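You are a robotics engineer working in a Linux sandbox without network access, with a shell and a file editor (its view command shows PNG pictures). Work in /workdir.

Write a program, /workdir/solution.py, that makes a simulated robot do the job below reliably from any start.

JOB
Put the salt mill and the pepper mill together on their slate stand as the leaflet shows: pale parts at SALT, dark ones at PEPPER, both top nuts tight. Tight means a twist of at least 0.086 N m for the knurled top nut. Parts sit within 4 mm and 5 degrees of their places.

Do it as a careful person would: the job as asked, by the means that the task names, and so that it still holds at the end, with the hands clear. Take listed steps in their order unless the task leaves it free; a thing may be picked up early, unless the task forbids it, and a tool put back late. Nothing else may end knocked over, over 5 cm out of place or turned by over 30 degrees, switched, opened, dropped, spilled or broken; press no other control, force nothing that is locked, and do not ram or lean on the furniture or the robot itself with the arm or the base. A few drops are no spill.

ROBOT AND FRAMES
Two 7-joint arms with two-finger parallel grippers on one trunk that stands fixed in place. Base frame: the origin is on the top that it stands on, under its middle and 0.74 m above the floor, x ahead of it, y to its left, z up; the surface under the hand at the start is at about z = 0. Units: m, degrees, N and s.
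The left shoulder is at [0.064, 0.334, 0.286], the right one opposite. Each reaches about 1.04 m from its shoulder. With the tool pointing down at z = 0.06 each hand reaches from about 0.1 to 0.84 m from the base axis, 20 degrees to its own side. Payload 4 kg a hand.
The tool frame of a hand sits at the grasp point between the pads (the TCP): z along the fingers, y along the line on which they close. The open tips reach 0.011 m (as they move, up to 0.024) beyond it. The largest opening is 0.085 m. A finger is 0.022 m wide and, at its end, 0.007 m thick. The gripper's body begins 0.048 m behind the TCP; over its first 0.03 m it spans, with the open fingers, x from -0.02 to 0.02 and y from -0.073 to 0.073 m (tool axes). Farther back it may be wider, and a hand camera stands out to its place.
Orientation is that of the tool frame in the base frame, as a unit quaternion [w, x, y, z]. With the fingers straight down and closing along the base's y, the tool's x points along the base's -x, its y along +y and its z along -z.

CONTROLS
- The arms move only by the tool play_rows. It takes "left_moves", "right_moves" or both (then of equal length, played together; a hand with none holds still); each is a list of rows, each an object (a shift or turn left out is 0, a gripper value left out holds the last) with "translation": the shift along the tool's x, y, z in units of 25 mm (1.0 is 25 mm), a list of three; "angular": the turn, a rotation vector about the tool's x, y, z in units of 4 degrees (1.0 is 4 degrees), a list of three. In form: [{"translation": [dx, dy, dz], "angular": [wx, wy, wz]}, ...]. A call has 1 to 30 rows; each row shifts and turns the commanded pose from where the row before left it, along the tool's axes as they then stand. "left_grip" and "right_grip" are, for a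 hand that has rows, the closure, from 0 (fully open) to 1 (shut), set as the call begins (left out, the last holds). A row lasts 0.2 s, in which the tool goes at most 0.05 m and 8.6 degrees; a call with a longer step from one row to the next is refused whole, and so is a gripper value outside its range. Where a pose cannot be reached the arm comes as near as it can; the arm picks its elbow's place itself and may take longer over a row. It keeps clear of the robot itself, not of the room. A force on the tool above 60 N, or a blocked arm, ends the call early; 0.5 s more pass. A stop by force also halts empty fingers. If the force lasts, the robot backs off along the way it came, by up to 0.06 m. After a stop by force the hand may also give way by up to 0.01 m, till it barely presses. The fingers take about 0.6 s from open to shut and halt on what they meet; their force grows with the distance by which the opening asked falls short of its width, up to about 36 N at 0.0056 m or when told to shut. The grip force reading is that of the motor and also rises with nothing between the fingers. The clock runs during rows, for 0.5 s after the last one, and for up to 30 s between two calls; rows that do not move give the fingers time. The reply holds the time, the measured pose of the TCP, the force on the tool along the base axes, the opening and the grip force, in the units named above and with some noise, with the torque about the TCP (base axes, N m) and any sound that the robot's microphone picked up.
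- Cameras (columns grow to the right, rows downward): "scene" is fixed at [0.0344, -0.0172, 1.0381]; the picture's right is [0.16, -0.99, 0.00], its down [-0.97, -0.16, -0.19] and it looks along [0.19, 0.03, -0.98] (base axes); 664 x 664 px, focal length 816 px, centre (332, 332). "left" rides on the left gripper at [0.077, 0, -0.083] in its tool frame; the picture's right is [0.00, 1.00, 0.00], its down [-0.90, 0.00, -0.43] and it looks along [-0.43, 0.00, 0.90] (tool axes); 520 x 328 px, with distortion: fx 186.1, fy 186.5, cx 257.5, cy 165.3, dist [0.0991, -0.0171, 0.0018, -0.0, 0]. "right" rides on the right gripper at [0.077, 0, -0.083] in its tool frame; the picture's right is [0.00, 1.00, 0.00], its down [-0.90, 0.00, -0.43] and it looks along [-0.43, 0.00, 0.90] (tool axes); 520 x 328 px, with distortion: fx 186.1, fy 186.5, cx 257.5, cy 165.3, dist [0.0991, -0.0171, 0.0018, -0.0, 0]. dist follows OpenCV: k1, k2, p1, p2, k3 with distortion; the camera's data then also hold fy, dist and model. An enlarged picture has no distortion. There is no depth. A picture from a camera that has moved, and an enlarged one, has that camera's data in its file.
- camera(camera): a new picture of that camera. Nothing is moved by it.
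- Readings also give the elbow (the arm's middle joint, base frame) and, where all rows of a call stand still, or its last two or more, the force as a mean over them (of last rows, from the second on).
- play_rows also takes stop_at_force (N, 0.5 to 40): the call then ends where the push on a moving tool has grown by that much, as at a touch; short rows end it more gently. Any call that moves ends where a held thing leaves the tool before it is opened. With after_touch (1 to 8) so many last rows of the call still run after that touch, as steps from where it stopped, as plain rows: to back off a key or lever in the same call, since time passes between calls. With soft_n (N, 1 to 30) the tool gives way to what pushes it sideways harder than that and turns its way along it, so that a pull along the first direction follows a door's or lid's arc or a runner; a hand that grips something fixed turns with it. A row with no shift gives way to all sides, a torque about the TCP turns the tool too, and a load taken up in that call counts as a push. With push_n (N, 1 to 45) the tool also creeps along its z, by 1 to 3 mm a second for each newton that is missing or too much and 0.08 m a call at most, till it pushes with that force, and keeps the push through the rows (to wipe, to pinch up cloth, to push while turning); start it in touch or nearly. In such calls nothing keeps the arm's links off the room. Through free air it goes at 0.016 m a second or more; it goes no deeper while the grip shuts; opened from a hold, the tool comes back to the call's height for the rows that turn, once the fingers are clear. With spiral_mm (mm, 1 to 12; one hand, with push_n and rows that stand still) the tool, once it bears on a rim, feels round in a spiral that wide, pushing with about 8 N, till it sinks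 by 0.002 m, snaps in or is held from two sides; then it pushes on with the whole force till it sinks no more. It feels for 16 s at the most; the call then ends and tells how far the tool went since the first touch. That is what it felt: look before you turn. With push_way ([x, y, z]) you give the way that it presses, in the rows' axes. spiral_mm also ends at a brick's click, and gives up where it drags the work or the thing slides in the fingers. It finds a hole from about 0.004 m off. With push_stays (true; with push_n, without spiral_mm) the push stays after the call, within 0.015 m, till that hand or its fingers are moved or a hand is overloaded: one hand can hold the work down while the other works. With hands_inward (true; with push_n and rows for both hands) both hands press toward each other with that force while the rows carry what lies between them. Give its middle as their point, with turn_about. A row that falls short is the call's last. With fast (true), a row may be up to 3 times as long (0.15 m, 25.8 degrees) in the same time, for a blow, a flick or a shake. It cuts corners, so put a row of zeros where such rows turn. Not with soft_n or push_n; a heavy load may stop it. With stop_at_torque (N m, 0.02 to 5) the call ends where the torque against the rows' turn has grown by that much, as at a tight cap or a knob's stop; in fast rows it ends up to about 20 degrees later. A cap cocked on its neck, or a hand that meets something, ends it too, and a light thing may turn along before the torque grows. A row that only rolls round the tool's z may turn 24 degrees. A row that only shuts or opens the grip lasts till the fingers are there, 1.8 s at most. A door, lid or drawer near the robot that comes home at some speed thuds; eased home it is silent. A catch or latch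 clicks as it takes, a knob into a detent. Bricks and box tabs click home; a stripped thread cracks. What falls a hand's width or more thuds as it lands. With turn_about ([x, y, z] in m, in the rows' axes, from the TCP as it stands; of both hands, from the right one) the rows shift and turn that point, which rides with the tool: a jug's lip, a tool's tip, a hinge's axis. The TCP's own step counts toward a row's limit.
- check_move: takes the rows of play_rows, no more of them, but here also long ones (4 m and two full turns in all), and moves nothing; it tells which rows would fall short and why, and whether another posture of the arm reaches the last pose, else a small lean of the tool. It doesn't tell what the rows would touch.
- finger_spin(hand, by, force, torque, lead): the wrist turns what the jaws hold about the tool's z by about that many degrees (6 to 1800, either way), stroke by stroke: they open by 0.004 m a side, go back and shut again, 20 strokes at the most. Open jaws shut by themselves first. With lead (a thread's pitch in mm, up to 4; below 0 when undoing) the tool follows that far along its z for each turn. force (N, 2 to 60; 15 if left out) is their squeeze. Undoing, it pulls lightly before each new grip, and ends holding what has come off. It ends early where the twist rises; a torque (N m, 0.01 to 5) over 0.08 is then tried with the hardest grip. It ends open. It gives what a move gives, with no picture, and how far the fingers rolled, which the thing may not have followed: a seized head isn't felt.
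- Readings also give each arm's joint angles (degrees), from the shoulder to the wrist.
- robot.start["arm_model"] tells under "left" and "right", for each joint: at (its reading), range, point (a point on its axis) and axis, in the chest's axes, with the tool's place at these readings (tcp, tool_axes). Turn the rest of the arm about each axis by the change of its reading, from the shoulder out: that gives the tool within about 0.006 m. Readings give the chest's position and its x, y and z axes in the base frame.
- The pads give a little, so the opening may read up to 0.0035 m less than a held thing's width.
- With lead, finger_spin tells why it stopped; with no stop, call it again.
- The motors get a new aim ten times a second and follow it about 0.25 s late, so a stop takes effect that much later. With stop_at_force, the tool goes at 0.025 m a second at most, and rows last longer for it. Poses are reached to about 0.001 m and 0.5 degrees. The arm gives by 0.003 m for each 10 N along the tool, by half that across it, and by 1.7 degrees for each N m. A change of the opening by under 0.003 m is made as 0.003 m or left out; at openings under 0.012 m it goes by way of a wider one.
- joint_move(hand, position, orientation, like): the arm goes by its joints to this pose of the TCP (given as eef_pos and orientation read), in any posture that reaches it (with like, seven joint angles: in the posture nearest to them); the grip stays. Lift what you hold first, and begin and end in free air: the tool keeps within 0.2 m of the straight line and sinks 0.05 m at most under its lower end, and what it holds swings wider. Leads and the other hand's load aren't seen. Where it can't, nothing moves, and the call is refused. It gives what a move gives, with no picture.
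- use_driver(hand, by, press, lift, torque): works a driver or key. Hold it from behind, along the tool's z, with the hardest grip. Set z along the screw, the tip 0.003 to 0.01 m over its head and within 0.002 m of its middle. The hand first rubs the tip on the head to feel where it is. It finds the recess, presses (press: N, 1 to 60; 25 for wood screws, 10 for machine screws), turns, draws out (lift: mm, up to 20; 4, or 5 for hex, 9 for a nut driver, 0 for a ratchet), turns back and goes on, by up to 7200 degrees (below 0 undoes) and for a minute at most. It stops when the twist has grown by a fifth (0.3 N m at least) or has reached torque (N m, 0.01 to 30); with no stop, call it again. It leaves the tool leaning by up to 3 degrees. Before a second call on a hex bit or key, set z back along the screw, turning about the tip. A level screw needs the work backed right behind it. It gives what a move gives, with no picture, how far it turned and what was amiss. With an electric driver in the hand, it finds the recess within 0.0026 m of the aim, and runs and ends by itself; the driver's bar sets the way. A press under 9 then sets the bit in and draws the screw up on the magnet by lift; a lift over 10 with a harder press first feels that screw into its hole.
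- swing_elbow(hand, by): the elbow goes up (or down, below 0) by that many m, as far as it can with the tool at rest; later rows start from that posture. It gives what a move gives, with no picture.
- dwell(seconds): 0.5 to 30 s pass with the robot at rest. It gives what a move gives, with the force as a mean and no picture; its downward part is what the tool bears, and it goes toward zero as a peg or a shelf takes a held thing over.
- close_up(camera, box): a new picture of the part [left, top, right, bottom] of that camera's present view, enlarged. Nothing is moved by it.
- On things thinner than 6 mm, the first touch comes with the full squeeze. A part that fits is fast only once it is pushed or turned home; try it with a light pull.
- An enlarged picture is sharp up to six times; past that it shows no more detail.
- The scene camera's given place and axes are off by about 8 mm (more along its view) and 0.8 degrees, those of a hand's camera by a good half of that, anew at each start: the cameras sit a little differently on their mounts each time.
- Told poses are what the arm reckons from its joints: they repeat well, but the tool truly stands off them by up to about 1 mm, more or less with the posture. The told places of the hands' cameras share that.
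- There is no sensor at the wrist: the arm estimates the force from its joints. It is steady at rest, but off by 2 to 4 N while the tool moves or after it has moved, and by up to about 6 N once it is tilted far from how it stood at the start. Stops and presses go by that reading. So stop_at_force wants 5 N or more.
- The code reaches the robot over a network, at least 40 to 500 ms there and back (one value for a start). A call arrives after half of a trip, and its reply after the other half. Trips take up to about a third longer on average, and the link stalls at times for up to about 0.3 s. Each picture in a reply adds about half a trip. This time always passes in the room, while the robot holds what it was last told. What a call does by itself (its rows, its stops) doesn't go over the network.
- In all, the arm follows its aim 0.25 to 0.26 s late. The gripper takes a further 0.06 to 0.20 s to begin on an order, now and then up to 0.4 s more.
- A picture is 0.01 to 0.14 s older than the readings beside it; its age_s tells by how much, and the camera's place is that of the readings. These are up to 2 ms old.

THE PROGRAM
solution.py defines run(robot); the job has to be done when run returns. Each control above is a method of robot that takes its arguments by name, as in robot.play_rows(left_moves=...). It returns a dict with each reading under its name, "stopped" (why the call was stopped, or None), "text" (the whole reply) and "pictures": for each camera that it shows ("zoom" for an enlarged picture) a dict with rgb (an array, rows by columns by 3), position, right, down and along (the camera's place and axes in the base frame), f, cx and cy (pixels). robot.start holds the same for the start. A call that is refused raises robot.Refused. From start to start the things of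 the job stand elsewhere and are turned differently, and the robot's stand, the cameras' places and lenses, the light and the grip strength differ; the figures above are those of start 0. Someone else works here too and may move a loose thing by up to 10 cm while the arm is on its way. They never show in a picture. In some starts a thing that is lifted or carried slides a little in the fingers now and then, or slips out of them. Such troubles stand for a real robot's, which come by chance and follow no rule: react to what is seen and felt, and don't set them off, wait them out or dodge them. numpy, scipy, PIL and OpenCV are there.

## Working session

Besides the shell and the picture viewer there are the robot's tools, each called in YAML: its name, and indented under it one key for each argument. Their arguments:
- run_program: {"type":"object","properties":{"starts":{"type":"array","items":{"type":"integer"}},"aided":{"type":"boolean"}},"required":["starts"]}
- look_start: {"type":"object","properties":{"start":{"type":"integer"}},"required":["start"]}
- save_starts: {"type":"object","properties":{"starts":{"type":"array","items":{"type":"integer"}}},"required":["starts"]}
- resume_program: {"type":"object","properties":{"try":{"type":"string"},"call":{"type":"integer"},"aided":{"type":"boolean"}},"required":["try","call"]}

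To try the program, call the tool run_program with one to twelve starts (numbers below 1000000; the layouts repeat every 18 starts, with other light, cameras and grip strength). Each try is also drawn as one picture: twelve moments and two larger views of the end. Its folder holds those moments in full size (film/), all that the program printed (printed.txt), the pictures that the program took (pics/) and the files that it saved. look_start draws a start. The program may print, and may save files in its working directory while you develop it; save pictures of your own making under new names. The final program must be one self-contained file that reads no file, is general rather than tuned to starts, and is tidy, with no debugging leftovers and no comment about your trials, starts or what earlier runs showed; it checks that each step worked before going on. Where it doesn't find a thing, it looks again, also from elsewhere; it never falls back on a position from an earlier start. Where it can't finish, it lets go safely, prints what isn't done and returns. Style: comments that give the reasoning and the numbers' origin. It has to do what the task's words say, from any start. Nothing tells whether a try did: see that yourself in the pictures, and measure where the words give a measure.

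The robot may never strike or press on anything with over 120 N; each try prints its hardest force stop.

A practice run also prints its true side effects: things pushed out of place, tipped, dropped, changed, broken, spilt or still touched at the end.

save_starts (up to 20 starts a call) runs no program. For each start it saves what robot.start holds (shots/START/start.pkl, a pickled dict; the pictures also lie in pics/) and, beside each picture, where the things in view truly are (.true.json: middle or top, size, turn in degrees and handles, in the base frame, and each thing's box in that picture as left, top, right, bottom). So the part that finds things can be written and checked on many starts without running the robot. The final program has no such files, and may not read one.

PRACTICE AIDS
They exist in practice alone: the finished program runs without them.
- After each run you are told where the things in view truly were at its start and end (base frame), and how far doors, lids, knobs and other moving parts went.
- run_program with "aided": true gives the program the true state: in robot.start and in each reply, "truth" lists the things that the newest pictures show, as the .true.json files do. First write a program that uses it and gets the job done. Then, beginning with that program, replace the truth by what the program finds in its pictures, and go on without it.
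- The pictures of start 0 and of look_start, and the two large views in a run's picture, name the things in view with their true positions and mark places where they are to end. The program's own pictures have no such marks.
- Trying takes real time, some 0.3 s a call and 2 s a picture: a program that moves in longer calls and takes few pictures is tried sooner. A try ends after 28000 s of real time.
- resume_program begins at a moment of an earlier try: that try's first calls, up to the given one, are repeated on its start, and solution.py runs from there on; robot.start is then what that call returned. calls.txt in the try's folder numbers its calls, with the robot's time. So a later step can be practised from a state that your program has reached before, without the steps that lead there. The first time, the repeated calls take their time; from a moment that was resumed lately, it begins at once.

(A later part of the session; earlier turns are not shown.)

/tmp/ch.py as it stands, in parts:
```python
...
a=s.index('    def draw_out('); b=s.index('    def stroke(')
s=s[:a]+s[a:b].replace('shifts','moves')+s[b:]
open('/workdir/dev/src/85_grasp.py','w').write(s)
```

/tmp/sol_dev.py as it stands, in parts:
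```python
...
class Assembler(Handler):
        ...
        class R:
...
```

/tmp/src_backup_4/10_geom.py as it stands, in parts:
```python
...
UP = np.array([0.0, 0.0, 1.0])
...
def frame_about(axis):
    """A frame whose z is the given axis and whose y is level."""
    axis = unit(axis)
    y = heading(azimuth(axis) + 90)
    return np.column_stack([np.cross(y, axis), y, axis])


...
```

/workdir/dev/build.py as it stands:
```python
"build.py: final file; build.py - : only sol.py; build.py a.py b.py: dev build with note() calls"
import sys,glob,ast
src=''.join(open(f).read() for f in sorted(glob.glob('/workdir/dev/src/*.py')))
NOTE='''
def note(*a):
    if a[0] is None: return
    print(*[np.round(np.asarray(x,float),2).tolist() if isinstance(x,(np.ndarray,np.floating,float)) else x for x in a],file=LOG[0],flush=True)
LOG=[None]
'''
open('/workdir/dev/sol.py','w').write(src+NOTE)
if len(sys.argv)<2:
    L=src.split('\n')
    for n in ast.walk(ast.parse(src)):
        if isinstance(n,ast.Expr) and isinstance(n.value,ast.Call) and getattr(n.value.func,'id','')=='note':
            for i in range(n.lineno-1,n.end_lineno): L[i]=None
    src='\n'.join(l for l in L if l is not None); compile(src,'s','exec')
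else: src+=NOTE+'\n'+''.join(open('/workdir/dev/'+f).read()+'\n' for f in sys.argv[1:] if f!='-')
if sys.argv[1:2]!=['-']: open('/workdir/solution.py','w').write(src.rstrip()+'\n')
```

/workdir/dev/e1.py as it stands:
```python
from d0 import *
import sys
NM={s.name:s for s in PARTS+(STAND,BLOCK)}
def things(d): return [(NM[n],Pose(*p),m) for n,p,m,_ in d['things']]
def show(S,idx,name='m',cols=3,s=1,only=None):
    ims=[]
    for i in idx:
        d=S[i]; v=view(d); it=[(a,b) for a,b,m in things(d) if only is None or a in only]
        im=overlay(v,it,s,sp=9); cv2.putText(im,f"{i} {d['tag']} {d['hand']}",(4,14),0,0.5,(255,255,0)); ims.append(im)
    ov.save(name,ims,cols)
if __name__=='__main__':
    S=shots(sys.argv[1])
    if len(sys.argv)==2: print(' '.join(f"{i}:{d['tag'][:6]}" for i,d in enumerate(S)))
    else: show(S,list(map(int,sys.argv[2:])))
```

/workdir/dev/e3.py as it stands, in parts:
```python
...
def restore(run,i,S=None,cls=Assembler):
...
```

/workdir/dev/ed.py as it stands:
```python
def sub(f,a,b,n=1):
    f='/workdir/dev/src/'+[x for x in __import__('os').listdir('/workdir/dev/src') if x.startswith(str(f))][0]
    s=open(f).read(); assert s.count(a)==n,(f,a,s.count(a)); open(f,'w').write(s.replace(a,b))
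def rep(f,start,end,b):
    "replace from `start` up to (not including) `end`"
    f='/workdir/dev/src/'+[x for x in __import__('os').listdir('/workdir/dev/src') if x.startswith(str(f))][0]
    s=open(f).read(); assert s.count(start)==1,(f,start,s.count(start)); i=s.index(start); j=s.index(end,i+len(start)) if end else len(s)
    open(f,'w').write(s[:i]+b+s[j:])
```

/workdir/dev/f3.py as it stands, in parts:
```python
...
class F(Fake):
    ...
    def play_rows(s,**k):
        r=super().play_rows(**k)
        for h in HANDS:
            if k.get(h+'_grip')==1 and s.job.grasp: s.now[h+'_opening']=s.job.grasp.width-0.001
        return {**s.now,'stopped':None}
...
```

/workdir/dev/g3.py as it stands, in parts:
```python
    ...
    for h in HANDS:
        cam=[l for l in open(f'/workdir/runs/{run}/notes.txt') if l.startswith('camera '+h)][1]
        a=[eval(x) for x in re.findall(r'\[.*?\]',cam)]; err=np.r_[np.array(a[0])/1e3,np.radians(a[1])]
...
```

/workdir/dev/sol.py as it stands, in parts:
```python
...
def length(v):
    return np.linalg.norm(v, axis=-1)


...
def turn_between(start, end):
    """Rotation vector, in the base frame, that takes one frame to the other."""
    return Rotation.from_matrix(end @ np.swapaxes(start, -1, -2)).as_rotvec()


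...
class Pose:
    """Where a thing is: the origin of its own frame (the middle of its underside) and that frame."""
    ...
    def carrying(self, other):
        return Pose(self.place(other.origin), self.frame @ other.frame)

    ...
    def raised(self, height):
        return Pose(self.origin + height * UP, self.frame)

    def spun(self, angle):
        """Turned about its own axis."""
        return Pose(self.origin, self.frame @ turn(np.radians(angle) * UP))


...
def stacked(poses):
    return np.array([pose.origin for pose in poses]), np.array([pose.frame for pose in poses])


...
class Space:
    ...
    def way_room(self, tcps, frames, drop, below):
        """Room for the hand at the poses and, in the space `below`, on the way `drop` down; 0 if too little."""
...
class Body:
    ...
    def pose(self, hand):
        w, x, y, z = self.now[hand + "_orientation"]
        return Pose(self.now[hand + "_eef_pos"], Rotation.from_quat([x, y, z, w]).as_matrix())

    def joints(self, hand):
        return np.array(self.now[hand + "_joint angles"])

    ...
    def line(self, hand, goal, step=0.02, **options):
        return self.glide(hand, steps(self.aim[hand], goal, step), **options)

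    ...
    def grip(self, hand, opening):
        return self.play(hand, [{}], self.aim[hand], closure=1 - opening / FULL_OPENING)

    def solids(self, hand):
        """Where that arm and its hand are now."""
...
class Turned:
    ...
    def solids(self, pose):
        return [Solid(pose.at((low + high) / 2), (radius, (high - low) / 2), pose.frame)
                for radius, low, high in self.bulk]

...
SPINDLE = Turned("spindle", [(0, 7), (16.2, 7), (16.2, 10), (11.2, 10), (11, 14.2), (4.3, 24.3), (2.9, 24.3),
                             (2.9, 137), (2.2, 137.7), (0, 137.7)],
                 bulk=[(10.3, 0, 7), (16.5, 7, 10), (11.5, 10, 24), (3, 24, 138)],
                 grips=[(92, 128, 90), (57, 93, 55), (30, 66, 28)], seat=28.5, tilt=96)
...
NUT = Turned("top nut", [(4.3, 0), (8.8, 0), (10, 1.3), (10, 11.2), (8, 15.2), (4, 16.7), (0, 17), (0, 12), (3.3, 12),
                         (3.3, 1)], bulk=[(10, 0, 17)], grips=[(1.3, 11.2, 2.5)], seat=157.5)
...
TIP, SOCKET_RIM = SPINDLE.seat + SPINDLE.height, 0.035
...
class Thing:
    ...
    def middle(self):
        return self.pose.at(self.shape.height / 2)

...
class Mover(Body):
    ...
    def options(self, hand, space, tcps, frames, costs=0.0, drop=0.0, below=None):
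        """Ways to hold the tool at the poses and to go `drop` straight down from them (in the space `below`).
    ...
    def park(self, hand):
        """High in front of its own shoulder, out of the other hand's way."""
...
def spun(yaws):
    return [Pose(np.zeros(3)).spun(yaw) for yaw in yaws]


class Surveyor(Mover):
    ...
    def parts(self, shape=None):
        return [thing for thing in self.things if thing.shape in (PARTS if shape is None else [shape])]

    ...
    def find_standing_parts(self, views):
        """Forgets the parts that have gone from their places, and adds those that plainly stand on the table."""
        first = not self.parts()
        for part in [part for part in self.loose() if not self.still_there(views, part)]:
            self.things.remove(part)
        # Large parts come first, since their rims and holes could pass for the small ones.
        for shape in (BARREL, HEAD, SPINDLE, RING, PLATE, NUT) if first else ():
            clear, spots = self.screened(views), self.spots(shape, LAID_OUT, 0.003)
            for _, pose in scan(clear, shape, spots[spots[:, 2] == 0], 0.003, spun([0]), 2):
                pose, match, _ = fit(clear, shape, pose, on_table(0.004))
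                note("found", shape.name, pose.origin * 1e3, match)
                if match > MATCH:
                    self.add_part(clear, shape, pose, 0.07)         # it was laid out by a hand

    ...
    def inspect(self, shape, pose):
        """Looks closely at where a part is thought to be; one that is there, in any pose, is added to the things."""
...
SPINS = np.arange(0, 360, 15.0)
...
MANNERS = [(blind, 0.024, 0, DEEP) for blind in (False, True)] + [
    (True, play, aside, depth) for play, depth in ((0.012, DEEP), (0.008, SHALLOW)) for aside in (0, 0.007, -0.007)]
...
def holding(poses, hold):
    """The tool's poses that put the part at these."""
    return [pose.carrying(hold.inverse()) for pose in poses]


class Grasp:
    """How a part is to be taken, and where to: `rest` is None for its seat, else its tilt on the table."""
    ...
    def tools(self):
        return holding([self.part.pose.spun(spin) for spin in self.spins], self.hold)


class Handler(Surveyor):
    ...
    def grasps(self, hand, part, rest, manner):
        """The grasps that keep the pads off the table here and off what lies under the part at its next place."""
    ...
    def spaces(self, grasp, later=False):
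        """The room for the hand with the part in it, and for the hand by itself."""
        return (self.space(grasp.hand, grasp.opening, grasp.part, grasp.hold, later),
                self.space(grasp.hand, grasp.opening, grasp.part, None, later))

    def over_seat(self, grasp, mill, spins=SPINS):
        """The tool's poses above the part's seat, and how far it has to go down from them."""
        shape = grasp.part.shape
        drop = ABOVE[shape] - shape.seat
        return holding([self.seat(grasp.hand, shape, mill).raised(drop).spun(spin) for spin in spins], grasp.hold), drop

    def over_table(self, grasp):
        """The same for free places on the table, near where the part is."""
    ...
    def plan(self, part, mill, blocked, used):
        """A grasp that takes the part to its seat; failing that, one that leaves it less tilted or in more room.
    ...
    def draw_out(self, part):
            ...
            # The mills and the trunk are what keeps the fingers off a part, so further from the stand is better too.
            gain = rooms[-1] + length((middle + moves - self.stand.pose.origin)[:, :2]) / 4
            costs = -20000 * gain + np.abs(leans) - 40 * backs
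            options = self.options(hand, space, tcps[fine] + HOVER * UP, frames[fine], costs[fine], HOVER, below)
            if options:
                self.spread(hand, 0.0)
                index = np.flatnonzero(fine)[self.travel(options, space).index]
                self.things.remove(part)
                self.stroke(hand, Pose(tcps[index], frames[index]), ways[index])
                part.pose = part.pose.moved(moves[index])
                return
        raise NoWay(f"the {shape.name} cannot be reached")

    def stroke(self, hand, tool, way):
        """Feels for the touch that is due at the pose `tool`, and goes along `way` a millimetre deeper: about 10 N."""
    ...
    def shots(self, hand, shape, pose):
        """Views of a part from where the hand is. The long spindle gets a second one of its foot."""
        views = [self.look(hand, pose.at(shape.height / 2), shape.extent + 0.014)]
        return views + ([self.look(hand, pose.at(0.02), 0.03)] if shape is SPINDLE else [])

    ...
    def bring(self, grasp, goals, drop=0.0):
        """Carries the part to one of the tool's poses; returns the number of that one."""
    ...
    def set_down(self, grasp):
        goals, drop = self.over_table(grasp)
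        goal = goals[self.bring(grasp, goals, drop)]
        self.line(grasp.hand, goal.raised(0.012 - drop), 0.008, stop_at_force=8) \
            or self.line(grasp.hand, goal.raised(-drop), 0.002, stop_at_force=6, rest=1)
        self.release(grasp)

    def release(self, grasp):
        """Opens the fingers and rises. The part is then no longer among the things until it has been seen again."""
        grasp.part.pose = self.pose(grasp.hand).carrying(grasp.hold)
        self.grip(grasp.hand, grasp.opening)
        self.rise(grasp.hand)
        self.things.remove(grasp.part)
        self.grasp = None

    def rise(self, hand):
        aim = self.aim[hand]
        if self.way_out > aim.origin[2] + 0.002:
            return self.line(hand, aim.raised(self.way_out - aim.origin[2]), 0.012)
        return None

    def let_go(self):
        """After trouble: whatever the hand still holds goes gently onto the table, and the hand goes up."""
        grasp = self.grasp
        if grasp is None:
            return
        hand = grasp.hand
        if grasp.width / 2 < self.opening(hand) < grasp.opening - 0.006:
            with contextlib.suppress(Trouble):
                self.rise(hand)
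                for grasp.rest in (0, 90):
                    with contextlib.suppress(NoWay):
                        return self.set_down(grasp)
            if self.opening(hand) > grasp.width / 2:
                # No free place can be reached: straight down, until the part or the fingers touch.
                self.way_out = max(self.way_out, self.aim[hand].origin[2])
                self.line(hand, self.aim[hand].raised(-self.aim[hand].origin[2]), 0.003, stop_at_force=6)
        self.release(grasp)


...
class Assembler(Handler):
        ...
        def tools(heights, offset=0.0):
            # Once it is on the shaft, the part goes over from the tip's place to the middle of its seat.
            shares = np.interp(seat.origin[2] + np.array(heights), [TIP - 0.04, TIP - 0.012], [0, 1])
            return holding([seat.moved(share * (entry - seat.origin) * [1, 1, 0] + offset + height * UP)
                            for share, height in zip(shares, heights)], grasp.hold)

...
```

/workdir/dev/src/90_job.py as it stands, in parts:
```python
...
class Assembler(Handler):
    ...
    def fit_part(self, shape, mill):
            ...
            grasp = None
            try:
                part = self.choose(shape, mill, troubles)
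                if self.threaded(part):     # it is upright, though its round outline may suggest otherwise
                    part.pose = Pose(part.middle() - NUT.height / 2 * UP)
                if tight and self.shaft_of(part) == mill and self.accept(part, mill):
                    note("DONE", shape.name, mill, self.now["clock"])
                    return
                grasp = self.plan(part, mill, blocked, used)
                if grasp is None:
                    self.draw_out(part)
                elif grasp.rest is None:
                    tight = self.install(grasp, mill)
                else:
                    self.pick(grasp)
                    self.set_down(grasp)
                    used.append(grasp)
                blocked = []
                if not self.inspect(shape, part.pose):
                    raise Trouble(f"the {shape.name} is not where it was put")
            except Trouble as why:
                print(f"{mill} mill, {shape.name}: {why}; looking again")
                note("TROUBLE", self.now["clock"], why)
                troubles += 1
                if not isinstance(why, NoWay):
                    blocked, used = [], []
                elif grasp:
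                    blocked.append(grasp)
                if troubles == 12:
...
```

```bash
cd /workdir/dev; export OMP_NUM_THREADS=1; cat > h4.py <<'EOF'
from e3 import *
import time
S=shots('034_start122')
for i in (41,70):
    j,_=restore('034_start122',i,S)
    first=[d for d in S if d['tag']=='overview' and d['hand']=='right'][0]
    j.parked={'left'}; j.berths={'left':j.solids('left'),'right':j.solids('left')}
    part=[p for p in j.parts(SPINDLE) if p.pose.axis[2]<0.9][0]
    hand='right'
    for g in j.grasps(hand,part,None,MANNERS[0]):
        if g.slant in (55,-85): break
    loaded,empty=j.spaces(g,True)
    goals,down=j.over_seat(g,'salt')
    o=j.options(hand,loaded,*stacked(goals),0.0,down,empty)
    print(i,g.slant,'seat spins',sorted({int(SPINS[x.index]) for x in o}), 'room',(loaded.way_room(*stacked(goals),down,empty)*1e3).round())
    shown = Pose([0.31, -0.06, TIP + 0.02])
    o=j.options(hand,loaded,*stacked(holding([shown.spun(s) for s in SPINS],g.hold)))
    print('  shown spins',sorted({int(SPINS[x.index]) for x in o}))
    g.rest=0; goals,down=j.over_table(g); o=j.options(hand,loaded,*stacked(goals),0.0,down,empty); print('  table0',len({x.index for x in o}))
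EOF
python3 h4.py
```

```text
41 55 seat spins [0, 15, 150, 165, 210, 315, 330, 345] room [32.  9. -0.  9. 40. 41. 41. 41.  6.  9. 41. 40. 11.  8. 13. 30. 41. 41. 29. -0. -0.  7. 41. 32.]
  shown spins [105, 120, 135, 150, 165, 180, 195, 270, 285, 300, 315, 330, 345]
  table0 7
70 55 seat spins [0, 150, 165, 210, 315, 330, 345] room [22.  0. -0.  0. 39. 41. 41. 35.  0.  0. 39. 41.  8.  0.  7. 25. 41. 41. 30. -0. -0.  6. 41. 28.]
  shown spins [105, 120, 135, 150, 165, 180, 195, 270, 285, 300, 315, 330, 345]
  table0 9
```

```bash
cd /workdir/dev; export OMP_NUM_THREADS=1; cat > h4.py <<'EOF'
from e3 import *
import traceback
S=shots('034_start122')
def setup(i,slant):
    j,_=restore('034_start122',i,S); hand='right'
    j.berths={'left':j.solids('left'),'right':j.solids('left')}
    d=S[i]
    if d['grasp']:
        hold=Pose(*d['grasp'][2]); part=min(j.parts(SPINDLE),key=lambda p:length(p.pose.origin-j.pose(hand).carrying(hold).origin))
        g=Grasp(hand,part,SPINDLE.grips[2],slant,hold,SPINS,None,MANNERS[0])
    else:
        part=[p for p in j.parts(SPINDLE) if p.pose.axis[2]<0.9][0]
        g=[g for g in j.grasps(hand,part,None,MANNERS[0]) if g.slant==slant][0]
        t=min(g.tools(),key=lambda t:length(turn_between(t.frame,j.pose(hand).frame))); j.line(hand,t.raised(0.04)); j.robot.now['right_opening']=0.0057; j.now=j.robot.now
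        part.pose=j.pose(hand).carrying(g.hold)
    j.grasp=g; return j,g
for i,slant in ((43,55),(70,-85)):
    j,g=setup(i,slant)
    tr=j.travel
    def travel(o,*a):
        print('   travel',len(o),a[1:],j.joints(o[0].hand).round() if o else '',o[0].q.round() if o else ''); return tr(o,*a)
    j.travel=travel
    try:
        if i==43:
            g.hold=g.hold.spun(46); j.bring(g,*j.over_seat(g,'salt',SPINS[::6]))
        else:
            shown = Pose([0.31, -0.06, TIP + 0.02]); j.bring(g,holding([shown.spun(s) for s in SPINS],g.hold))
        print('ok')
    except NoWay as w: print('NoWay')
    j.let_go(); print(i,'rest',g.rest,g.part.pose.origin*1e3,g.part.pose.axis,j.pose('right').axis)
EOF
python3 h4.py
```

```text
   travel 206 () [  7.  31.  -0. 131. -80.  72. -20.] [ -2.   1.   0.  89.  -0.  91. -28.]
   travel 0 (np.float64(0.38880000000000003),)  
NoWay
43 rest 0 [450.   -71.13   0.  ] [ 0. -0.  1.] [ 0.57 -0.59 -0.57]
   travel 206 () [ -6.   1.  -5.  89.   0.  90. 122.] [ -2.   1.   0.  89.  -0.  91. 122.]
   travel 2 (np.float64(0.41128678969586474),) [ 62.  60.  50.  71. -37.  75.  52.] [  94.   47.    0.  109.   56.   99. -160.]
ok
   travel 9 (np.float64(0.41128678969586474),) [  94.   47.    0.  109.   56.   99. -160.] [  -7.  -76. -135.  130.   14.   52. -143.]
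70 rest 0 [ 150.   -151.13   -0.  ] [-0.  0.  1.] [ 1.    0.   -0.09]
```

```bash
cd /workdir/runs; grep -A5 -E "^grasp spindle (left|right) -?[0-9]+ (0|96) " 0[23]*/notes.txt | grep -E "grasp spindle|inspect|TROUBLE" | cut -c1-170 | sed 's/\/notes.txt//' | head -30; echo; grep -E "^grasp spindle (left|right) -?[0-9]+ None" 0[23]*/notes.txt | awk '{print $4}' | sort -n | uniq -c | tr '\n' ' '; ls 034_start122/film
```

```text
033_start116:grasp spindle left -115 96 False 58.88
033_start116-inspect spindle [0.51, -0.21, -0.35] 0.7 1.0 [(96, 0.72), (96, 0.7), (87, 0.49), (96, 0.42), (83, 0.41)]
033_start116-grasp spindle right -85 None False 47.91
033_start116:grasp spindle right -95 96 False 48.22
033_start116-inspect spindle [-0.36, -1.21, -0.35] 0.68 1.0 [(96, 0.7), (95, 0.68), (96, 0.68), (86, 0.43), (85, 0.38)]
033_start116-grasp spindle left 30 None False 81.7

      2 -85       1 -50       1 -45      16 -10      69 0       4 20       1 30       3 50       2 55 00_0s.png
01_52s.png
02_98s.png
03_185s.png
04_322s.png
05_496s.png
06_748s.png
07_923s.png
08_1157s.png
09_1507s.png
10_1917s.png
11_2329s.png
```

```bash
cd /workdir/dev; cat > /workdir/solution.py <<'EOF'
import numpy as np
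from scipy.spatial.transform import Rotation
def run(robot):
    def see(tag):
        r=robot.camera(camera='right')
        print(tag,r['right_eef_pos'],r['right_contact_force'],r['right_opening'],[{k:t[k] for k in ('centre','tilt','yaw') if k in t} for t in r['truth'] if 'mill spindle' in t['name']])
        robot.camera(camera='scene')
        return r
    r=see('held')
    robot.play_rows(right_moves=[{}],right_grip=1-0.0298/0.085); see('open')
    robot.dwell(seconds=2); r=see('wait')
    w,x,y,z=r['right_orientation']; R=Rotation.from_quat([x,y,z,w]).as_matrix()
    for k in range(3):
        robot.play_rows(right_moves=[{'translation':(R.T@[0,0,0.012]/0.025).tolist()}]*2); see('up')
EOF
```

```text
(no output)
```

resume_program:
  try: "034_start122"
  call: 163
  aided: true

```text
start 122: the program crashed; ended at 379 s after 1 calls; force stops 0; side effects: pm salt spindle is still touched; picture: runs/035_start122/film.png
truly, at the start (base frame, m): mill spindle middle [0.52, -0.108, 0.045], turned -89.0 degrees; salt grinding ring middle [0.358, -0.224, 0.007], turned -79.0 degrees; salt mill barrel middle [0.411, 0.154, 0.046], turned -83.0 degrees; drive plate middle [0.217, 0.196, 0.006], turned -82.0 degrees; salt mill head middle [0.246, -0.19, 0.02], turned -117.0 degrees; mill spindle middle [0.34, -0.105, 0.069], turned -56.0 degrees; pepper grinding ring middle [0.086, 0.052, 0.007], turned -61.0 degrees; pepper mill barrel middle [0.474, 0.059, 0.046], turned -57.0 degrees; drive plate middle [0.438, -0.154, 0.006], turned 149.0 degrees; pepper mill head middle [0.136, 0.175, 0.02], turned -81.0 degrees; knurled top nut middle [0.292, 0.172, 0.009], turned 97.0 degrees; knurled top nut middle [0.434, -0.013, 0.009], turned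 68.0 degrees; spindle block middle [0.373, 0.01, 0.009], turned -90.0 degrees; slate mill stand middle [0.248, 0.01, 0.018], turned -90.0 degrees; leaflet middle [0.627, 0.01, 0.133], turned -90.0 degrees
truly, at the end (base frame, m): mill spindle middle [0.45, -0.071, 0.069], turned 177.0 degrees; salt grinding ring middle [0.358, -0.224, 0.007], turned -79.0 degrees; salt mill barrel middle [0.411, 0.154, 0.046], turned -83.0 degrees; drive plate middle [0.217, 0.196, 0.006], turned -82.0 degrees; mill spindle middle [0.34, -0.105, 0.069], turned -56.0 degrees; pepper grinding ring middle [0.086, 0.052, 0.007], turned -61.0 degrees; pepper mill barrel middle [0.474, 0.059, 0.046], turned -57.0 degrees; drive plate middle [0.438, -0.154, 0.006], turned 149.0 degrees; pepper mill head middle [0.136, 0.175, 0.02], turned -81.0 degrees; knurled top nut middle [0.292, 0.172, 0.009], turned 97.0 degrees; knurled top nut middle [0.434, -0.013, 0.009], turned 68.0 degrees; spindle block middle [0.373, 0.01, 0.009], turned -90.0 degrees; leaflet middle [0.627, 0.01, 0.133], turned -90.0 degrees; slate mill stand middle [0.248, 0.01, 0.018], turned -90.0 degrees; star face plate middle [0.348, -0.448, 0.01], turned -54.0 degrees
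Traceback (most recent call last):
  File "solution.py", line 9, in run
    r=see('held')
  File "solution.py", line 6, in see
    print(tag,r['right_eef_pos'],r['right_contact_force'],r['right_opening'],[{k:t[k] for k in ('centre','tilt','yaw') if k in t} for t in r['truth'] if 'mill spindle' in t['name']])
              ~^^^^^^^^^^^^^^^^^
KeyError: 'right_eef_pos'
```

```bash
cd /workdir/dev; cat > /workdir/solution.py <<'EOF'
import numpy as np
from scipy.spatial.transform import Rotation
def run(robot):
    def see(tag,m):
        robot.camera(camera='right'); r=robot.camera(camera='scene')
        print(tag,m['right_eef_pos'],m['right_contact_force'],m['right_opening'],[{k:t[k] for k in ('centre','tilt','yaw') if k in t} for t in r['truth'] if 'mill spindle' in t['name'] and t['centre'][0]>0.36])
    see('held',robot.start)
    see('open',robot.play_rows(right_moves=[{}],right_grip=1-0.0298/0.085))
    r=robot.dwell(seconds=2); see('wait',r)
    w,x,y,z=r['right_orientation']; R=Rotation.from_quat([x,y,z,w]).as_matrix()
    for k in range(3):
        see('up',robot.play_rows(right_moves=[{'translation':(R.T@[0,0,0.012]/0.025).tolist()}]*2))
EOF
```

```text
(no output)
```

resume_program:
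  try: "034_start122"
  call: 163
  aided: true

```text
start 122: the program ran to its end; ended at 392 s after 17 calls; force stops 0; side effects: none; picture: runs/036_start122/film.png
truly, at the start (base frame, m): mill spindle middle [0.52, -0.108, 0.045], turned -89.0 degrees; salt grinding ring middle [0.358, -0.224, 0.007], turned -79.0 degrees; salt mill barrel middle [0.411, 0.154, 0.046], turned -83.0 degrees; drive plate middle [0.217, 0.196, 0.006], turned -82.0 degrees; salt mill head middle [0.246, -0.19, 0.02], turned -117.0 degrees; mill spindle middle [0.34, -0.105, 0.069], turned -56.0 degrees; pepper grinding ring middle [0.086, 0.052, 0.007], turned -61.0 degrees; pepper mill barrel middle [0.474, 0.059, 0.046], turned -57.0 degrees; drive plate middle [0.438, -0.154, 0.006], turned 149.0 degrees; pepper mill head middle [0.136, 0.175, 0.02], turned -81.0 degrees; knurled top nut middle [0.292, 0.172, 0.009], turned 97.0 degrees; knurled top nut middle [0.434, -0.013, 0.009], turned 68.0 degrees; spindle block middle [0.373, 0.01, 0.009], turned -90.0 degrees; slate mill stand middle [0.248, 0.01, 0.018], turned -90.0 degrees; leaflet middle [0.627, 0.01, 0.133], turned -90.0 degrees
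truly, at the end (base frame, m): mill spindle middle [0.449, -0.071, 0.069], turned 177.0 degrees; salt grinding ring middle [0.358, -0.224, 0.007], turned -79.0 degrees; salt mill barrel middle [0.411, 0.154, 0.046], turned -83.0 degrees; drive plate middle [0.217, 0.196, 0.006], turned -82.0 degrees; salt mill head middle [0.246, -0.19, 0.02], turned -117.0 degrees; mill spindle middle [0.34, -0.105, 0.069], turned -56.0 degrees; pepper grinding ring middle [0.086, 0.052, 0.007], turned -61.0 degrees; pepper mill barrel middle [0.474, 0.059, 0.046], turned -57.0 degrees; drive plate middle [0.438, -0.154, 0.006], turned 149.0 degrees; pepper mill head middle [0.136, 0.175, 0.02], turned -81.0 degrees; knurled top nut middle [0.292, 0.172, 0.009], turned 97.0 degrees; knurled top nut middle [0.434, -0.013, 0.009], turned 68.0 degrees; spindle block middle [0.373, 0.01, 0.009], turned -90.0 degrees; leaflet middle [0.627, 0.01, 0.133], turned -90.0 degrees; slate mill stand middle [0.248, 0.01, 0.018], turned -90.0 degrees; star face plate middle [0.348, -0.448, 0.01], turned -54.0 degrees
held [0.4458, -0.0669, 0.0528] [-1.7, 0.9, -1.4] 0.0057 [{'centre': [0.45, -0.071, 0.069], 'tilt': 0, 'yaw': 177.0}]
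open [0.4458, -0.0667, 0.0528] [-2.2, -0.3, -0.4] 0.03 [{'centre': [0.449, -0.071, 0.069], 'tilt': 0, 'yaw': 177.0}]
wait [0.4458, -0.0667, 0.0528] [-2.1, -0.3, -0.4] 0.03 [{'centre': [0.449, -0.071, 0.069], 'tilt': 0, 'yaw': 177.0}]
up [0.4457, -0.0669, 0.0764] [0.1, 1.6, -0.6] 0.03 [{'centre': [0.449, -0.071, 0.069], 'tilt': 0, 'yaw': 177.0}]
up [0.4457, -0.0664, 0.1007] [-1.1, -0.2, -0.7] 0.03 [{'centre': [0.449, -0.071, 0.069], 'tilt': 0, 'yaw': 177.0}]
up [0.4455, -0.0667, 0.1245] [0.0, -0.5, -0.6] 0.03 [{'centre': [0.449, -0.071, 0.069], 'tilt': 0, 'yaw': 177.0}]
```

```bash
cd /workdir/dev; export OMP_NUM_THREADS=1; cat > /tmp/p.py <<'EOF'
from ed import *
rep(85,'''    def release(self, grasp):''','''    def rise(self''','''    def release(self, grasp):
        grasp.part.pose = self.pose(grasp.hand).carrying(grasp.hold)
        self.grip(grasp.hand, grasp.opening)
        self.rise(grasp.hand)
        self.grasp = None

''')
rep(85,'''    def let_go(self):''',None,'''    def put_away(self, grasp):
        """Sets the part down upright or else lying; where no free place can be reached, right under the hand."""
        hand = grasp.hand
        with contextlib.suppress(Trouble):
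            self.rise(hand)
            for grasp.rest in (0, 90):
                with contextlib.suppress(NoWay):
                    return self.set_down(grasp)
        if self.opening(hand) > grasp.width / 2:
            self.way_out = max(self.way_out, self.aim[hand].origin[2])
            self.line(hand, self.aim[hand].raised(-self.aim[hand].origin[2]), 0.003, stop_at_force=6)
        return self.release(grasp)

    def let_go(self):
        """After trouble: what the hand still holds goes gently onto the table, and has to be found anew."""
        grasp = self.grasp
        if grasp is None:
            return
        opening = self.opening(grasp.hand)
        if grasp.width / 2 < opening < grasp.opening - 0.006:
            self.put_away(grasp)
        else:
            self.release(grasp)
        # Unless it has slipped out, the part is still by the fingers, which have to get clear of it first.
        if opening > grasp.width / 2:
            with contextlib.suppress(Trouble):
                self.park(grasp.hand)
        self.things.remove(grasp.part)


''')
sub(85,'''                self.things.remove(part)
                self.stroke(''','''                self.stroke(''')
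sub(90,'''                blocked = []
                if not self.inspect(shape, part.pose):
                    raise''','''                blocked = []
                self.things.remove(part)
                if not (self.inspect(shape, part.pose) or grasp is None and self.inspect(shape, before)):
                    raise''')
sub(90,'''                grasp = self.plan(part, mill, blocked, used)
''','''                grasp, before = self.plan(part, mill, blocked, used), part.pose
''')
EOF
PYTHONPATH=. python3 /tmp/p.py; python3 build.py -; sed -n '/def fit_part/,/def look_round/p' src/90_job.py; python3 h4.py
```

```text
    def fit_part(self, shape, mill):
        """Goes on until a part of that shape is seen to sit in the mill, looking round again after any trouble."""
        tight, troubles, blocked, used = shape is not NUT, 0, [], []
        for _ in range(30):
            grasp = None
            try:
                part = self.choose(shape, mill, troubles)
                if self.threaded(part):     # it is upright, though its round outline may suggest otherwise
                    part.pose = Pose(part.middle() - NUT.height / 2 * UP)
                if tight and self.shaft_of(part) == mill and self.accept(part, mill):
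                    note("DONE", shape.name, mill, self.now["clock"])
                    return
                grasp, before = self.plan(part, mill, blocked, used), part.pose
                if grasp is None:
                    self.draw_out(part)
                elif grasp.rest is None:
                    tight = self.install(grasp, mill)
                else:
                    self.pick(grasp)
                    self.set_down(grasp)
                    used.append(grasp)
                blocked = []
                self.things.remove(part)
                if not (self.inspect(shape, part.pose) or grasp is None and self.inspect(shape, before)):
                    raise Trouble(f"the {shape.name} is not where it was put")
            except Trouble as why:
                print(f"{mill} mill, {shape.name}: {why}; looking again")
                note("TROUBLE", self.now["clock"], why)
                troubles += 1
                if not isinstance(why, NoWay):
                    blocked, used = [], []
                elif grasp:
                    blocked.append(grasp)
                if troubles == 12:
                    break
                self.look_round()
        raise Trouble(f"the {shape.name} could not be fitted")

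    def look_round(self):
   travel 206 () [  7.  31.  -0. 131. -80.  72. -20.] [ -2.   1.   0.  89.  -0.  91. -28.]
   travel 0 (np.float64(0.38880000000000003),)  
NoWay
   travel 349 () [  87.   55.   37.   98. -151.  -54. -127.] [  72.    3.   90.   89.   -3.   91. -132.]
43 rest 0 [450.   -71.13   0.  ] [ 0. -0.  1.] [ 0.  0. -1.]
   travel 206 () [ -6.   1.  -5.  89.   0.  90. 122.] [ -2.   1.   0.  89.  -0.  91. 122.]
   travel 2 (np.float64(0.41128678969586474),) [ 62.  60.  50.  71. -37.  75.  52.] [  94.   47.    0.  109.   56.   99. -160.]
ok
   travel 9 (np.float64(0.41128678969586474),) [  94.   47.    0.  109.   56.   99. -160.] [  -7.  -76. -135.  130.   14.   52. -143.]
   travel 349 () [  -7.  -76. -135.  130.   14.   52. -143.] [ -12.    2.    0.   88.    0.   91. -137.]
70 rest 0 [ 150.   -151.13   -0.  ] [-0.  0.  1.] [ 0.  0. -1.]
```

```bash
cd /workdir/runs; cat 02[3458]*/notes.txt 03[134]*/notes.txt | python3 -c "
import sys,re,collections
L=sys.stdin.read().split('\n'); D=collections.defaultdict(list)
for i,l in enumerate(L[:-1]):
    if l.startswith('likely') and L[i+1].startswith('inspect'):
        m=re.search(r'\[\((\d+), ([0-9.]+)\)',L[i+1]); p=eval(re.search(r'\[.*?\]',l)[0])
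        if m and float(m[2])>0.55: D[l[7:].split(' [')[0]].append(f'{m[1]}@{p[2]:.0f}')
for k,v in D.items(): print(k,' '.join(v))
"; cd ../dev; export OMP_NUM_THREADS=1; (W=1 timeout 500 python3 t3.py "[(NUT,152)]*4" 3 6 > /tmp/a.txt 2>&1 &  W=1 timeout 500 python3 t3.py "[(NUT,152)]*4" 4 6 > /tmp/b.txt 2>&1; wait); cat /tmp/a.txt /tmp/b.txt | cut -c1-400
```

```text
grinding ring 0@8 0@7 0@7 0@5 1@5 0@7 0@4 0@8
barrel 91@27 180@46 91@27 92@27 92@27 91@24 180@45 91@25 180@45 92@24 0@45 92@27 92@29
head 0@20 97@28 6@27 7@28 8@27 15@25 2@19 2@20 1@21 0@19 0@22
top nut 92@10 89@11 1@7 53@10 1@8 4@6 96@9 26@12 41@18 4@7 2@5 5@15 104@8 177@12 85@9 76@9 7@9 150@9 153@10 153@11 154@9 90@10
spindle 0@70 96@10 58@44 58@46 75@30 0@69 96@19 60@48 95@15 88@26
drive plate 0@5 1@6 1@6 0@6
top nut 152 68 draw,l-120>90,r-65>0,l0 l-135>90T,r-90>90,r-45>0,r0 l-130>90T,r-65>0,r0 draw,l-130>90,r-65>0,l0 draw,l120>90,r-90>90,l-45>0,l0 draw,r125>90,l-45>0,r0
top nut 152 45 r115>90,l-45>0,l0 draw,l-120>90,r-65>0,l0 l140>90,l-45>0,l0 l-120>90,l-50>0,l0 l135>90TS,r-90>90,l-45>0,l0 draw,draw,l125>90,r-90>90,r-45>0,l0
top nut 152 51 draw,l-150>90,r90>90,r-45>0,l0 l-150>90,r30>0,l0 l-120>90,l-45>0,l0 l-135>90,r-65>0,l0 draw,r135>90,l-45>0,l0 l135>90,l-45>0,l0
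top nut 152 40 l-120>90,l-45>0,l0 r-120>90T,l-90>90,l-65>0,l0 l-140>90,r-90>90,l-65>0,l0 draw,draw,l-120>90,l-65>0,l0 draw,l125>90,l-45>0,l0 l135>90,l45>0,l0
top nut 152 68 draw,l-130>90,r-65>0,l0 r130>90T,r-65>0,l0 draw,l-150>90,r35>0,r-90>90,r-45>0,l0 r130>90,l95>90,r-45>0,r0 l-145>90,r-65>0,r0 r-120>90,l50>0,l0
top nut 152 41 l-120>90,l-65>0,l0 l-135>90T,r-90>90,r-45>0,r0 l-120>90,l-45>0,l0 draw,draw,l-120>90,l-50>0,l0 draw,draw,l-125>90,r-65>0,l0 l-140>90,r-90>90,r-45>0,r-50>0,l0
top nut 152 31 r-120>90,r-65>0,r0 r125>90,l-45>0,l0 l-120>90,l-45>0,l0 r-120>90,l-45>0,l0 r120>90,l45>0,l0 l-120>90,l-65>0,l0
top nut 152 52 draw,r-120>90,l-90>90,r-45>0,r0 l-150>90,r50>0,l0 l120>90,r-65>0,l0 draw,draw,r-120>90,l90>90,l-50>0,l0 draw,draw,r-120>90,r-65>0,r0 l120>90,l50>0,l0
```

```bash
cd /workdir/dev; export OMP_NUM_THREADS=1; cat > /tmp/p.py <<'EOF'
from ed import *
sub(90,'''                if not (self.inspect(shape, part.pose) or grasp is None and self.inspect(shape, before)):''','''                if not self.inspect(shape, part.pose):''')
sub(90,'''                grasp, before = self.plan(part, mill, blocked, used), part.pose
''','''                grasp = self.plan(part, mill, blocked, used)
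''')
sub(85,'''                        return grasp
        return None
''','''                        return grasp
        if part.shape is NUT and 135 < tilt < 179:
            # Aslant on its dome it can be taken from any side, as it rocks into line with the closing fingers.
            part.pose = Pose(part.middle() + NUT.height / 2 * UP, frame_about(-UP))
            return self.plan(part, mill, blocked, used)
        return None
''')
EOF
PYTHONPATH=. python3 /tmp/p.py; python3 build.py -; cat r.py; cat r.cfg; grep -n "def frame_about" -A8 src/10_geom.py; (W=1 timeout 500 python3 t3.py "[(NUT,152)]*4" 3 6 > /tmp/a.txt 2>&1 &  W=1 timeout 500 python3 t3.py "[(NUT,152)]*4" 4 6 > /tmp/b.txt 2>&1; wait); cat /tmp/a.txt /tmp/b.txt | cut -c1-400
```

```text
RUN,SHOT,LOST=open('/workdir/dev/r.cfg').read().split(); SHOT=int(SHOT)
run0=run
def run(robot):
    st=pickle.load(open(f"/workdir/shots/{RUN.split('start')[1]}/start.pkl",'rb'))
    class R:
        start=st; real=robot
        def __getattr__(_,k): return getattr(robot,k)
    run0(R())
def meddle(j,robot):
    j.now=robot.real.start
    for h in HANDS: j.aim[h]=j.pose(h)
    f=open(f'/workdir/runs/{RUN}/shots.pkl','rb'); NM={s.name:s for s in PARTS+(STAND,BLOCK)}; first=[]
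    for i in range(SHOT+1):
        d=pickle.load(f); j.errors[d['hand']]=d['err']
        if d['tag']=='overview' and len(first)==i: first.append(d)
    for x in first:
        v=View(x['hand'],x['pic'],Pose(*x['told']),j.errors[x['hand']],x['target']); v.screen=np.frombuffer(zlib.decompress(x['screen']),'float16').reshape(v.screen.shape).astype('float32'); j.first_views.append(v)
    if len(first)<20:
        new=j.is_new; j.is_new=lambda s,m,k:(m[1]>0.5 and k>0.7) or new(s,m,k)
    for n_,p,m,sh in d['things']:
        t=Thing(NM[n_],Pose(*p),sh); t.mill=m
        if n_=='stand': j.stand=t
        if n_=='block': j.block=t
        if NM[n_] in PARTS: j.add_part([],t.shape,t.pose,0.07); j.things[-1]=t
        else: j.things.append(t)
    j.stands={h:Pose(*p) for h,p in d['stands'].items()}; j.sockets=dict(zip(MILLS,SOCKETS)); j.rounds=1
    for l in open(f'/workdir/runs/{RUN}/notes.txt'):
        if l.startswith('leaflet'):
            a,b=l[8:].split(']'); j.leaflet=Thing(LEAFLET,Pose(np.array(eval(a+']'))/1e3).spun(float(b.split()[0]))); break
    j.fence()
    def assemble():
        j.look_round()
        for shape in PARTS[:int(LOST)]:
            for mill in MILLS:
                if all(p.mill!=mill for p in j.parts(shape)): j.fit_part(shape,mill)
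    j.assemble=assemble
025_start24 63 3
72:def frame_about(axis):
73-    """A frame whose z is the given axis and whose y is level."""
74-    axis = unit(axis)
75-    y = heading(azimuth(axis) + 90)
76-    return np.column_stack([np.cross(y, axis), y, axis])
77-
78-
79-def tool_frame(yaw, lean=0.0):
80-    """Fingers down and closing level; the camera's side faces `yaw` and the wrist leans that way by `lean`."""
top nut 152 53 r-135>90,r-135>90,l-65>0,l0 l-135>90T,r-90>90,r-45>0,r0 l-130>90T,r-65>0,r0 l-135>90,l-135>90,r-90>90,l-90>90,r-90>90,l-40>0,l0 r-135>90,r-135>90,l-45>0,l0 r-145>90,r-145>90,l-90>90,r-50>0,l0
top nut 152 39 r115>90,l-45>0,l0 l-135>90,l-135>90,l-50>0,l0 l140>90,l-45>0,l0 l-120>90,l-50>0,l0 l135>90TS,r-90>90,l-45>0,l0 l-150>180,l-150>180,l-135>90,l-65>0,l0
top nut 152 184 r-135>90,r-135>90,l-110>90,l-110>90,r-90>90,r-45>0,l0 l-150>90,r30>0,l0 l-120>90,l-45>0,l0 l-135>90,r-65>0,l0 <carry bring set_down 128 [ -16.  -79. -102.  138.  -53.   34.  -52.] [-109.  -56. -143.   84.  -53.   91.  -18.]> r130>90,r130>90,draw,drawFAIL(13:177,-71,-4 annot be reached) l135>90,l-45>0,l0
top nut 152 43 l-120>90,l-45>0,l0 r-120>90T,l-90>90,l-65>0,l0 l-140>90,r-90>90,l-65>0,l0 r-130>90BT,r-130>90BT,l-45>0,l0 l-135>90,l-135>90,l50>0,l0 l135>90,l45>0,l0
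top nut 152 51 l-135>90,l-135>90,l-50>0,l0 r130>90T,r-65>0,l0 l115>90,l115>90,r-90>90,l50>0,l0 r130>90,l95>90,r-45>0,r0 l-145>90,r-65>0,r0 r-120>90,l50>0,l0
top nut 152 43 l-120>90,l-65>0,l0 l-135>90T,r-90>90,r-45>0,r0 l-120>90,l-45>0,l0 draw,draw,l-135>90,l-45>0,l0 r-135>90,r-135>90,l-65>0,l0 l-140>90,r-90>90,r-45>0,r-50>0,l0
top nut 152 30 r-120>90,r-65>0,r0 r125>90,l-45>0,l0 l-120>90,l-45>0,l0 r-120>90,l-45>0,l0 r120>90,l45>0,l0 l-120>90,l-65>0,l0
top nut 152 34 r-135>90,r-135>90,l-90>90,r-45>0,r0 l-150>90,r50>0,l0 l120>90,r-65>0,l0 r-135>90,r-135>90,l-65>0,l0 r-135>90,r-135>90,l-90>90,l-45>0,l0 l120>90,l50>0,l0
```

```bash
cd /workdir/dev; export OMP_NUM_THREADS=1; python3 build.py -; grep -n "rocks into line\|def put_away\|def square_up" src/*.py; head -3 /workdir/solution.py; ls /workdir/runs | tail -4; ls /workdir/shots | tr '\n' ' '; python3 - <<'EOF'
from e1 import *
S=shots('034_start119')
print(' '.join(f"{i}:{d['tag'][:6]}:{d['clock']:.0f}" for i,d in enumerate(S) if 1170<d['clock']<1210 or 1310<d['clock']<1410))
EOF
awk '$2>1190 && $2<1215' ../runs/034_start119/calls.txt | tr '\n' ';'
```

```text
src/85_grasp.py:164:            # Aslant on its dome it can be taken from any side, as it rocks into line with the closing fingers.
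src/85_grasp.py:307:    def put_away(self, grasp):
src/90_job.py:145:        def square_up():
import numpy as np
from scipy.spatial.transform import Rotation
def run(robot):
034_start121
034_start122
035_start122
036_start122
0 1 10 11 12 13 14 15 16 17 2 24 3 4 5 6 7 8 9 135:views_:1176 136:locate:1189 137:check_:1189 154:overvi:1317 155:overvi:1323 156:overvi:1328 157:overvi:1331 158:views_:1348 159:views_:1354 160:views_:1358 161:views_:1396 162:views_:1402 163:views_:1406
533 1190.9 s play_rows;534 1194.3 s play_rows;535 1196.2 s play_rows;536 1198.2 s play_rows;537 1199.8 s play_rows;538 1202.8 s joint_move;539 1205.6 s joint_move;540 1208.5 s joint_move;541 1211.4 s joint_move;542 1214.2 s joint_move;
```

save_starts:
  starts: [119]

```text
shots/119: start.pkl, pics/000_scene.true.json, pics/000_right.true.json, pics/000_left.true.json
```

```bash
cd /workdir/dev; echo "034_start119 157 6" > r.cfg; python3 build.py k.py r.py; tail -3 /workdir/solution.py
```

```text
            for mill in MILLS:
                if all(p.mill!=mill for p in j.parts(shape)): j.fit_part(shape,mill)
    j.assemble=assemble
```

resume_program:
  try: "034_start119"
  call: 537

```text
start 119: the program ran to its end; ended at 2078 s after 187 calls; force stops 0; side effects: none; picture: runs/038_start119/film.png
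truly, at the start (base frame, m): mill spindle middle [0.467, 0.003, 0.069], turned 67.0 degrees; salt grinding ring middle [0.427, -0.229, 0.007], turned 100.0 degrees; salt mill barrel middle [0.295, 0.235, 0.046], turned 65.0 degrees; drive plate middle [0.45, 0.101, 0.006], turned 47.0 degrees; salt mill head middle [0.181, -0.196, 0.02], turned -175.0 degrees; mill spindle middle [0.354, -0.176, 0.069], turned -69.0 degrees; pepper grinding ring middle [0.157, 0.061, 0.007], turned -23.0 degrees; pepper mill barrel middle [0.306, -0.265, 0.046], turned 172.0 degrees; drive plate middle [0.144, -0.273, 0.006], turned 47.0 degrees; pepper mill head middle [0.136, 0.243, 0.02], turned -10.0 degrees; knurled top nut middle [0.21, 0.107, 0.009], turned -67.0 degrees; knurled top nut middle [0.228, -0.284, 0.009], turned -125.0 degrees; spindle block middle [0.373, -0.04, 0.009], turned -90.0 degrees; slate mill stand middle [0.248, -0.04, 0.018], turned -90.0 degrees; leaflet middle [0.613, -0.097, 0.133], turned -90.0 degrees
truly, at the end (base frame, m): mill spindle middle [0.256, 0.015, 0.098], turned 86.0 degrees; salt mill barrel middle [0.256, 0.017, 0.072], turned 61.0 degrees; drive plate middle [0.256, 0.016, 0.12], turned 42.0 degrees; salt mill head middle [0.256, 0.016, 0.138], turned 170.0 degrees; pepper mill barrel middle [0.256, -0.095, 0.072], turned 166.0 degrees; pepper mill head middle [0.257, -0.095, 0.138], turned 14.0 degrees; knurled top nut middle [0.256, -0.095, 0.166], turned -161.0 degrees; star face plate middle [0.348, -0.498, 0.01], turned -54.0 degrees
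undone [] clock 2078.2 cpu 46.394100826 rss 348
```

```bash
cd /workdir/runs; grep -v "^still" 038_start119/notes.txt | cut -c1-150
```

```text
likely top nut [206.56, 84.9, 14.94] 92.63 0.83
inspect top nut [-0.39, -0.0, -3.81] 0.76 1.0 [(153, 0.82), (24, 0.8), (95, 0.78), (22, 0.78), (97, 0.73)]
grasp top nut right 140 90 False -11.14
pick top nut right [1.24, 1.52, 0.0] 0.73 1.0
  grip 20.8 20.0 [-0.34, 0.2, 1.59]
inspect top nut [4.39, -3.64, -3.76] 0.72 1.0 [(76, 0.84), (85, 0.8), (94, 0.74), (18, 0.71), (17, 0.66)]
grasp top nut left -55 0 False 21.18
pick top nut left [-0.59, 1.47, 0.0] 0.89 1.0
  grip 20.1 20.0 [-0.83, 0.2, 0.14]
inspect top nut [0.62, -0.01, -4.38] 0.86 1.0 [(1, 0.88), (8, 0.86), (9, 0.8), (160, 0.75), (159, 0.75)]
grasp top nut left 0 None False 26.77
pick top nut left [0.06, -0.13, 0.75] 0.95 1.0
  grip 19.5 20.0 [-0.03, 0.39, 0.63]
  held [0.06, 0.22, -0.0] [-0.11, -0.59] 0.98 [-0.19, 0.23, 0.78] [-0.33, 1.59] 0.98
  tip [-0.05, 0.4, -0.0] 0.71 [-0.36, 1.94, 117.0]
  down [0.0, 0.0] -0.09 [-1.2, 0.8, 6.2] False
  spin None 880.0 [-0.73, 0.07, -0.3] 6.08
  spin None 560.0 [0.07, 0.17, -1.1] 5.28
  spin None 420.0 [0.17, 0.37, -1.4] 4.98
  spin the twist at the wrist rose to the torque asked for 334.0 [-0.03, -0.13, -1.6] 4.78
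  spin the twist at the wrist rose to the torque asked for 12.0 [0.07, 0.17, -1.9] 4.48
inspect top nut [0.56, 0.28, -0.4] 0.85 1.0 [(1, 0.87), (19, 0.86), (15, 0.82)]
  home? [0.29, 0.07, -0.4] 0.0
DONE top nut salt 1766.1
grasp top nut left 0 None False 26.77
pick top nut left [0.29, -0.34, 0.0] 0.97 1.0
  grip 20.1 20.0 [-0.19, 0.1, 0.43]
  held [-0.59, 0.34, -0.0] [-0.1, -0.7] 0.91 [-0.87, 0.34, 1.09] [-0.37, 2.91] 0.96
  tip [-0.2, 0.42, -0.0] 0.95 [-0.49, -0.11, 117.0]
  down [0.0, 0.0] -0.0 [-1.6, -0.1, 7.7] False
  spin None 860.0 [0.71, 2.46, -2.8] 3.48
  spin None 540.0 [-0.69, 0.56, -3.9] 2.38
  spin None 540.0 [-0.49, 0.56, -5.9] 0.38
  spin the twist at the wrist rose to the torque asked for 246.0 [0.41, 0.76, -7.3] -1.02
  spin the twist at the wrist rose to the torque asked for 2.0 [-0.19, -0.24, -6.3] -0.02
inspect top nut [0.35, 0.53, -0.88] 0.92 1.0 [(3, 0.94), (8, 0.9), (5, 0.9)]
  home? [0.08, -0.02, -0.89] 0.0
DONE top nut pepper 2073.8
```

```bash
cd /workdir/dev; cp -r src /tmp/src_backup_5; python3 build.py; cp /workdir/solution.py /tmp/final_v2.py; cd /workdir; wc -l solution.py; awk 'length>120{print FILENAME": "FNR": "length}' solution.py; grep -n "note(\|open(\|pickle\|__import__\|truth" solution.py; sed -n 1,45p solution.py; python3 - <<'EOF'
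import ast,collections
t=ast.parse(open('/workdir/solution.py').read())
names=collections.Counter(n.id for n in ast.walk(t) if isinstance(n,ast.Name) and isinstance(n.ctx,ast.Load))+collections.Counter(n.attr for n in ast.walk(t) if isinstance(n,ast.Attribute) and isinstance(n.ctx,ast.Load))
print('unused defs',[n.name for n in ast.walk(t) if isinstance(n,(ast.FunctionDef,ast.ClassDef)) and not names[n.name] and not n.name.startswith('__')])
for f in ast.walk(t):
    if isinstance(f,ast.FunctionDef):
        st={n.id for n in ast.walk(f) if isinstance(n,ast.Name) and isinstance(n.ctx,ast.Store)}|{a.arg for a in f.args.args}
        ld={n.id for n in ast.walk(f) if isinstance(n,ast.Name) and isinstance(n.ctx,ast.Load)}
        if st-ld-{'_','self','cls'}: print(f.name,st-ld-{'_','self','cls'})
print('unused globals',[n.id for s in t.body if isinstance(s,ast.Assign) for n in ast.walk(s) if isinstance(n,ast.Name) and isinstance(n.ctx,ast.Store) and not names[n.id]])
EOF
```

```text
2187 solution.py
"""Puts the salt mill and the pepper mill together on their slate stand, in the leaflet's order.

The hand cameras are calibrated on the stand, and each thing is found by fitting its known contour to the edges in
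their pictures. A part is looked at before it is taken, again in the fingers above its seat, and from three sides once
it is seated. After any trouble, what is held is put down, the table is looked over anew, and the step is tried again.
"""
import contextlib
import copy
import functools
import itertools

import cv2
import numpy as np
from scipy.optimize import least_squares
from scipy.spatial.distance import cdist
from scipy.spatial.transform import Rotation

# Lengths are in metres. Angles are in degrees, except inside rotation vectors.
UP = np.array([0.0, 0.0, 1.0])
HANDS = ("left", "right")
OTHER = {"left": "right", "right": "left"}


class Trouble(Exception):
    """A step did not work; the caller looks again and retries, or gives up."""


class NoWay(Trouble):
    """A move could not be made, since there is no free way for it."""


def unit(v):
    v = np.asarray(v, float)
    return v / np.maximum(np.linalg.norm(v, axis=-1, keepdims=True), 1e-12)


def length(v):
    return np.linalg.norm(v, axis=-1)


def turn(vector):
    return Rotation.from_rotvec(vector).as_matrix()


def turn_between(start, end):
unused defs ['force']
contour {'eye'}
lower {'stop'}
unused globals []
```

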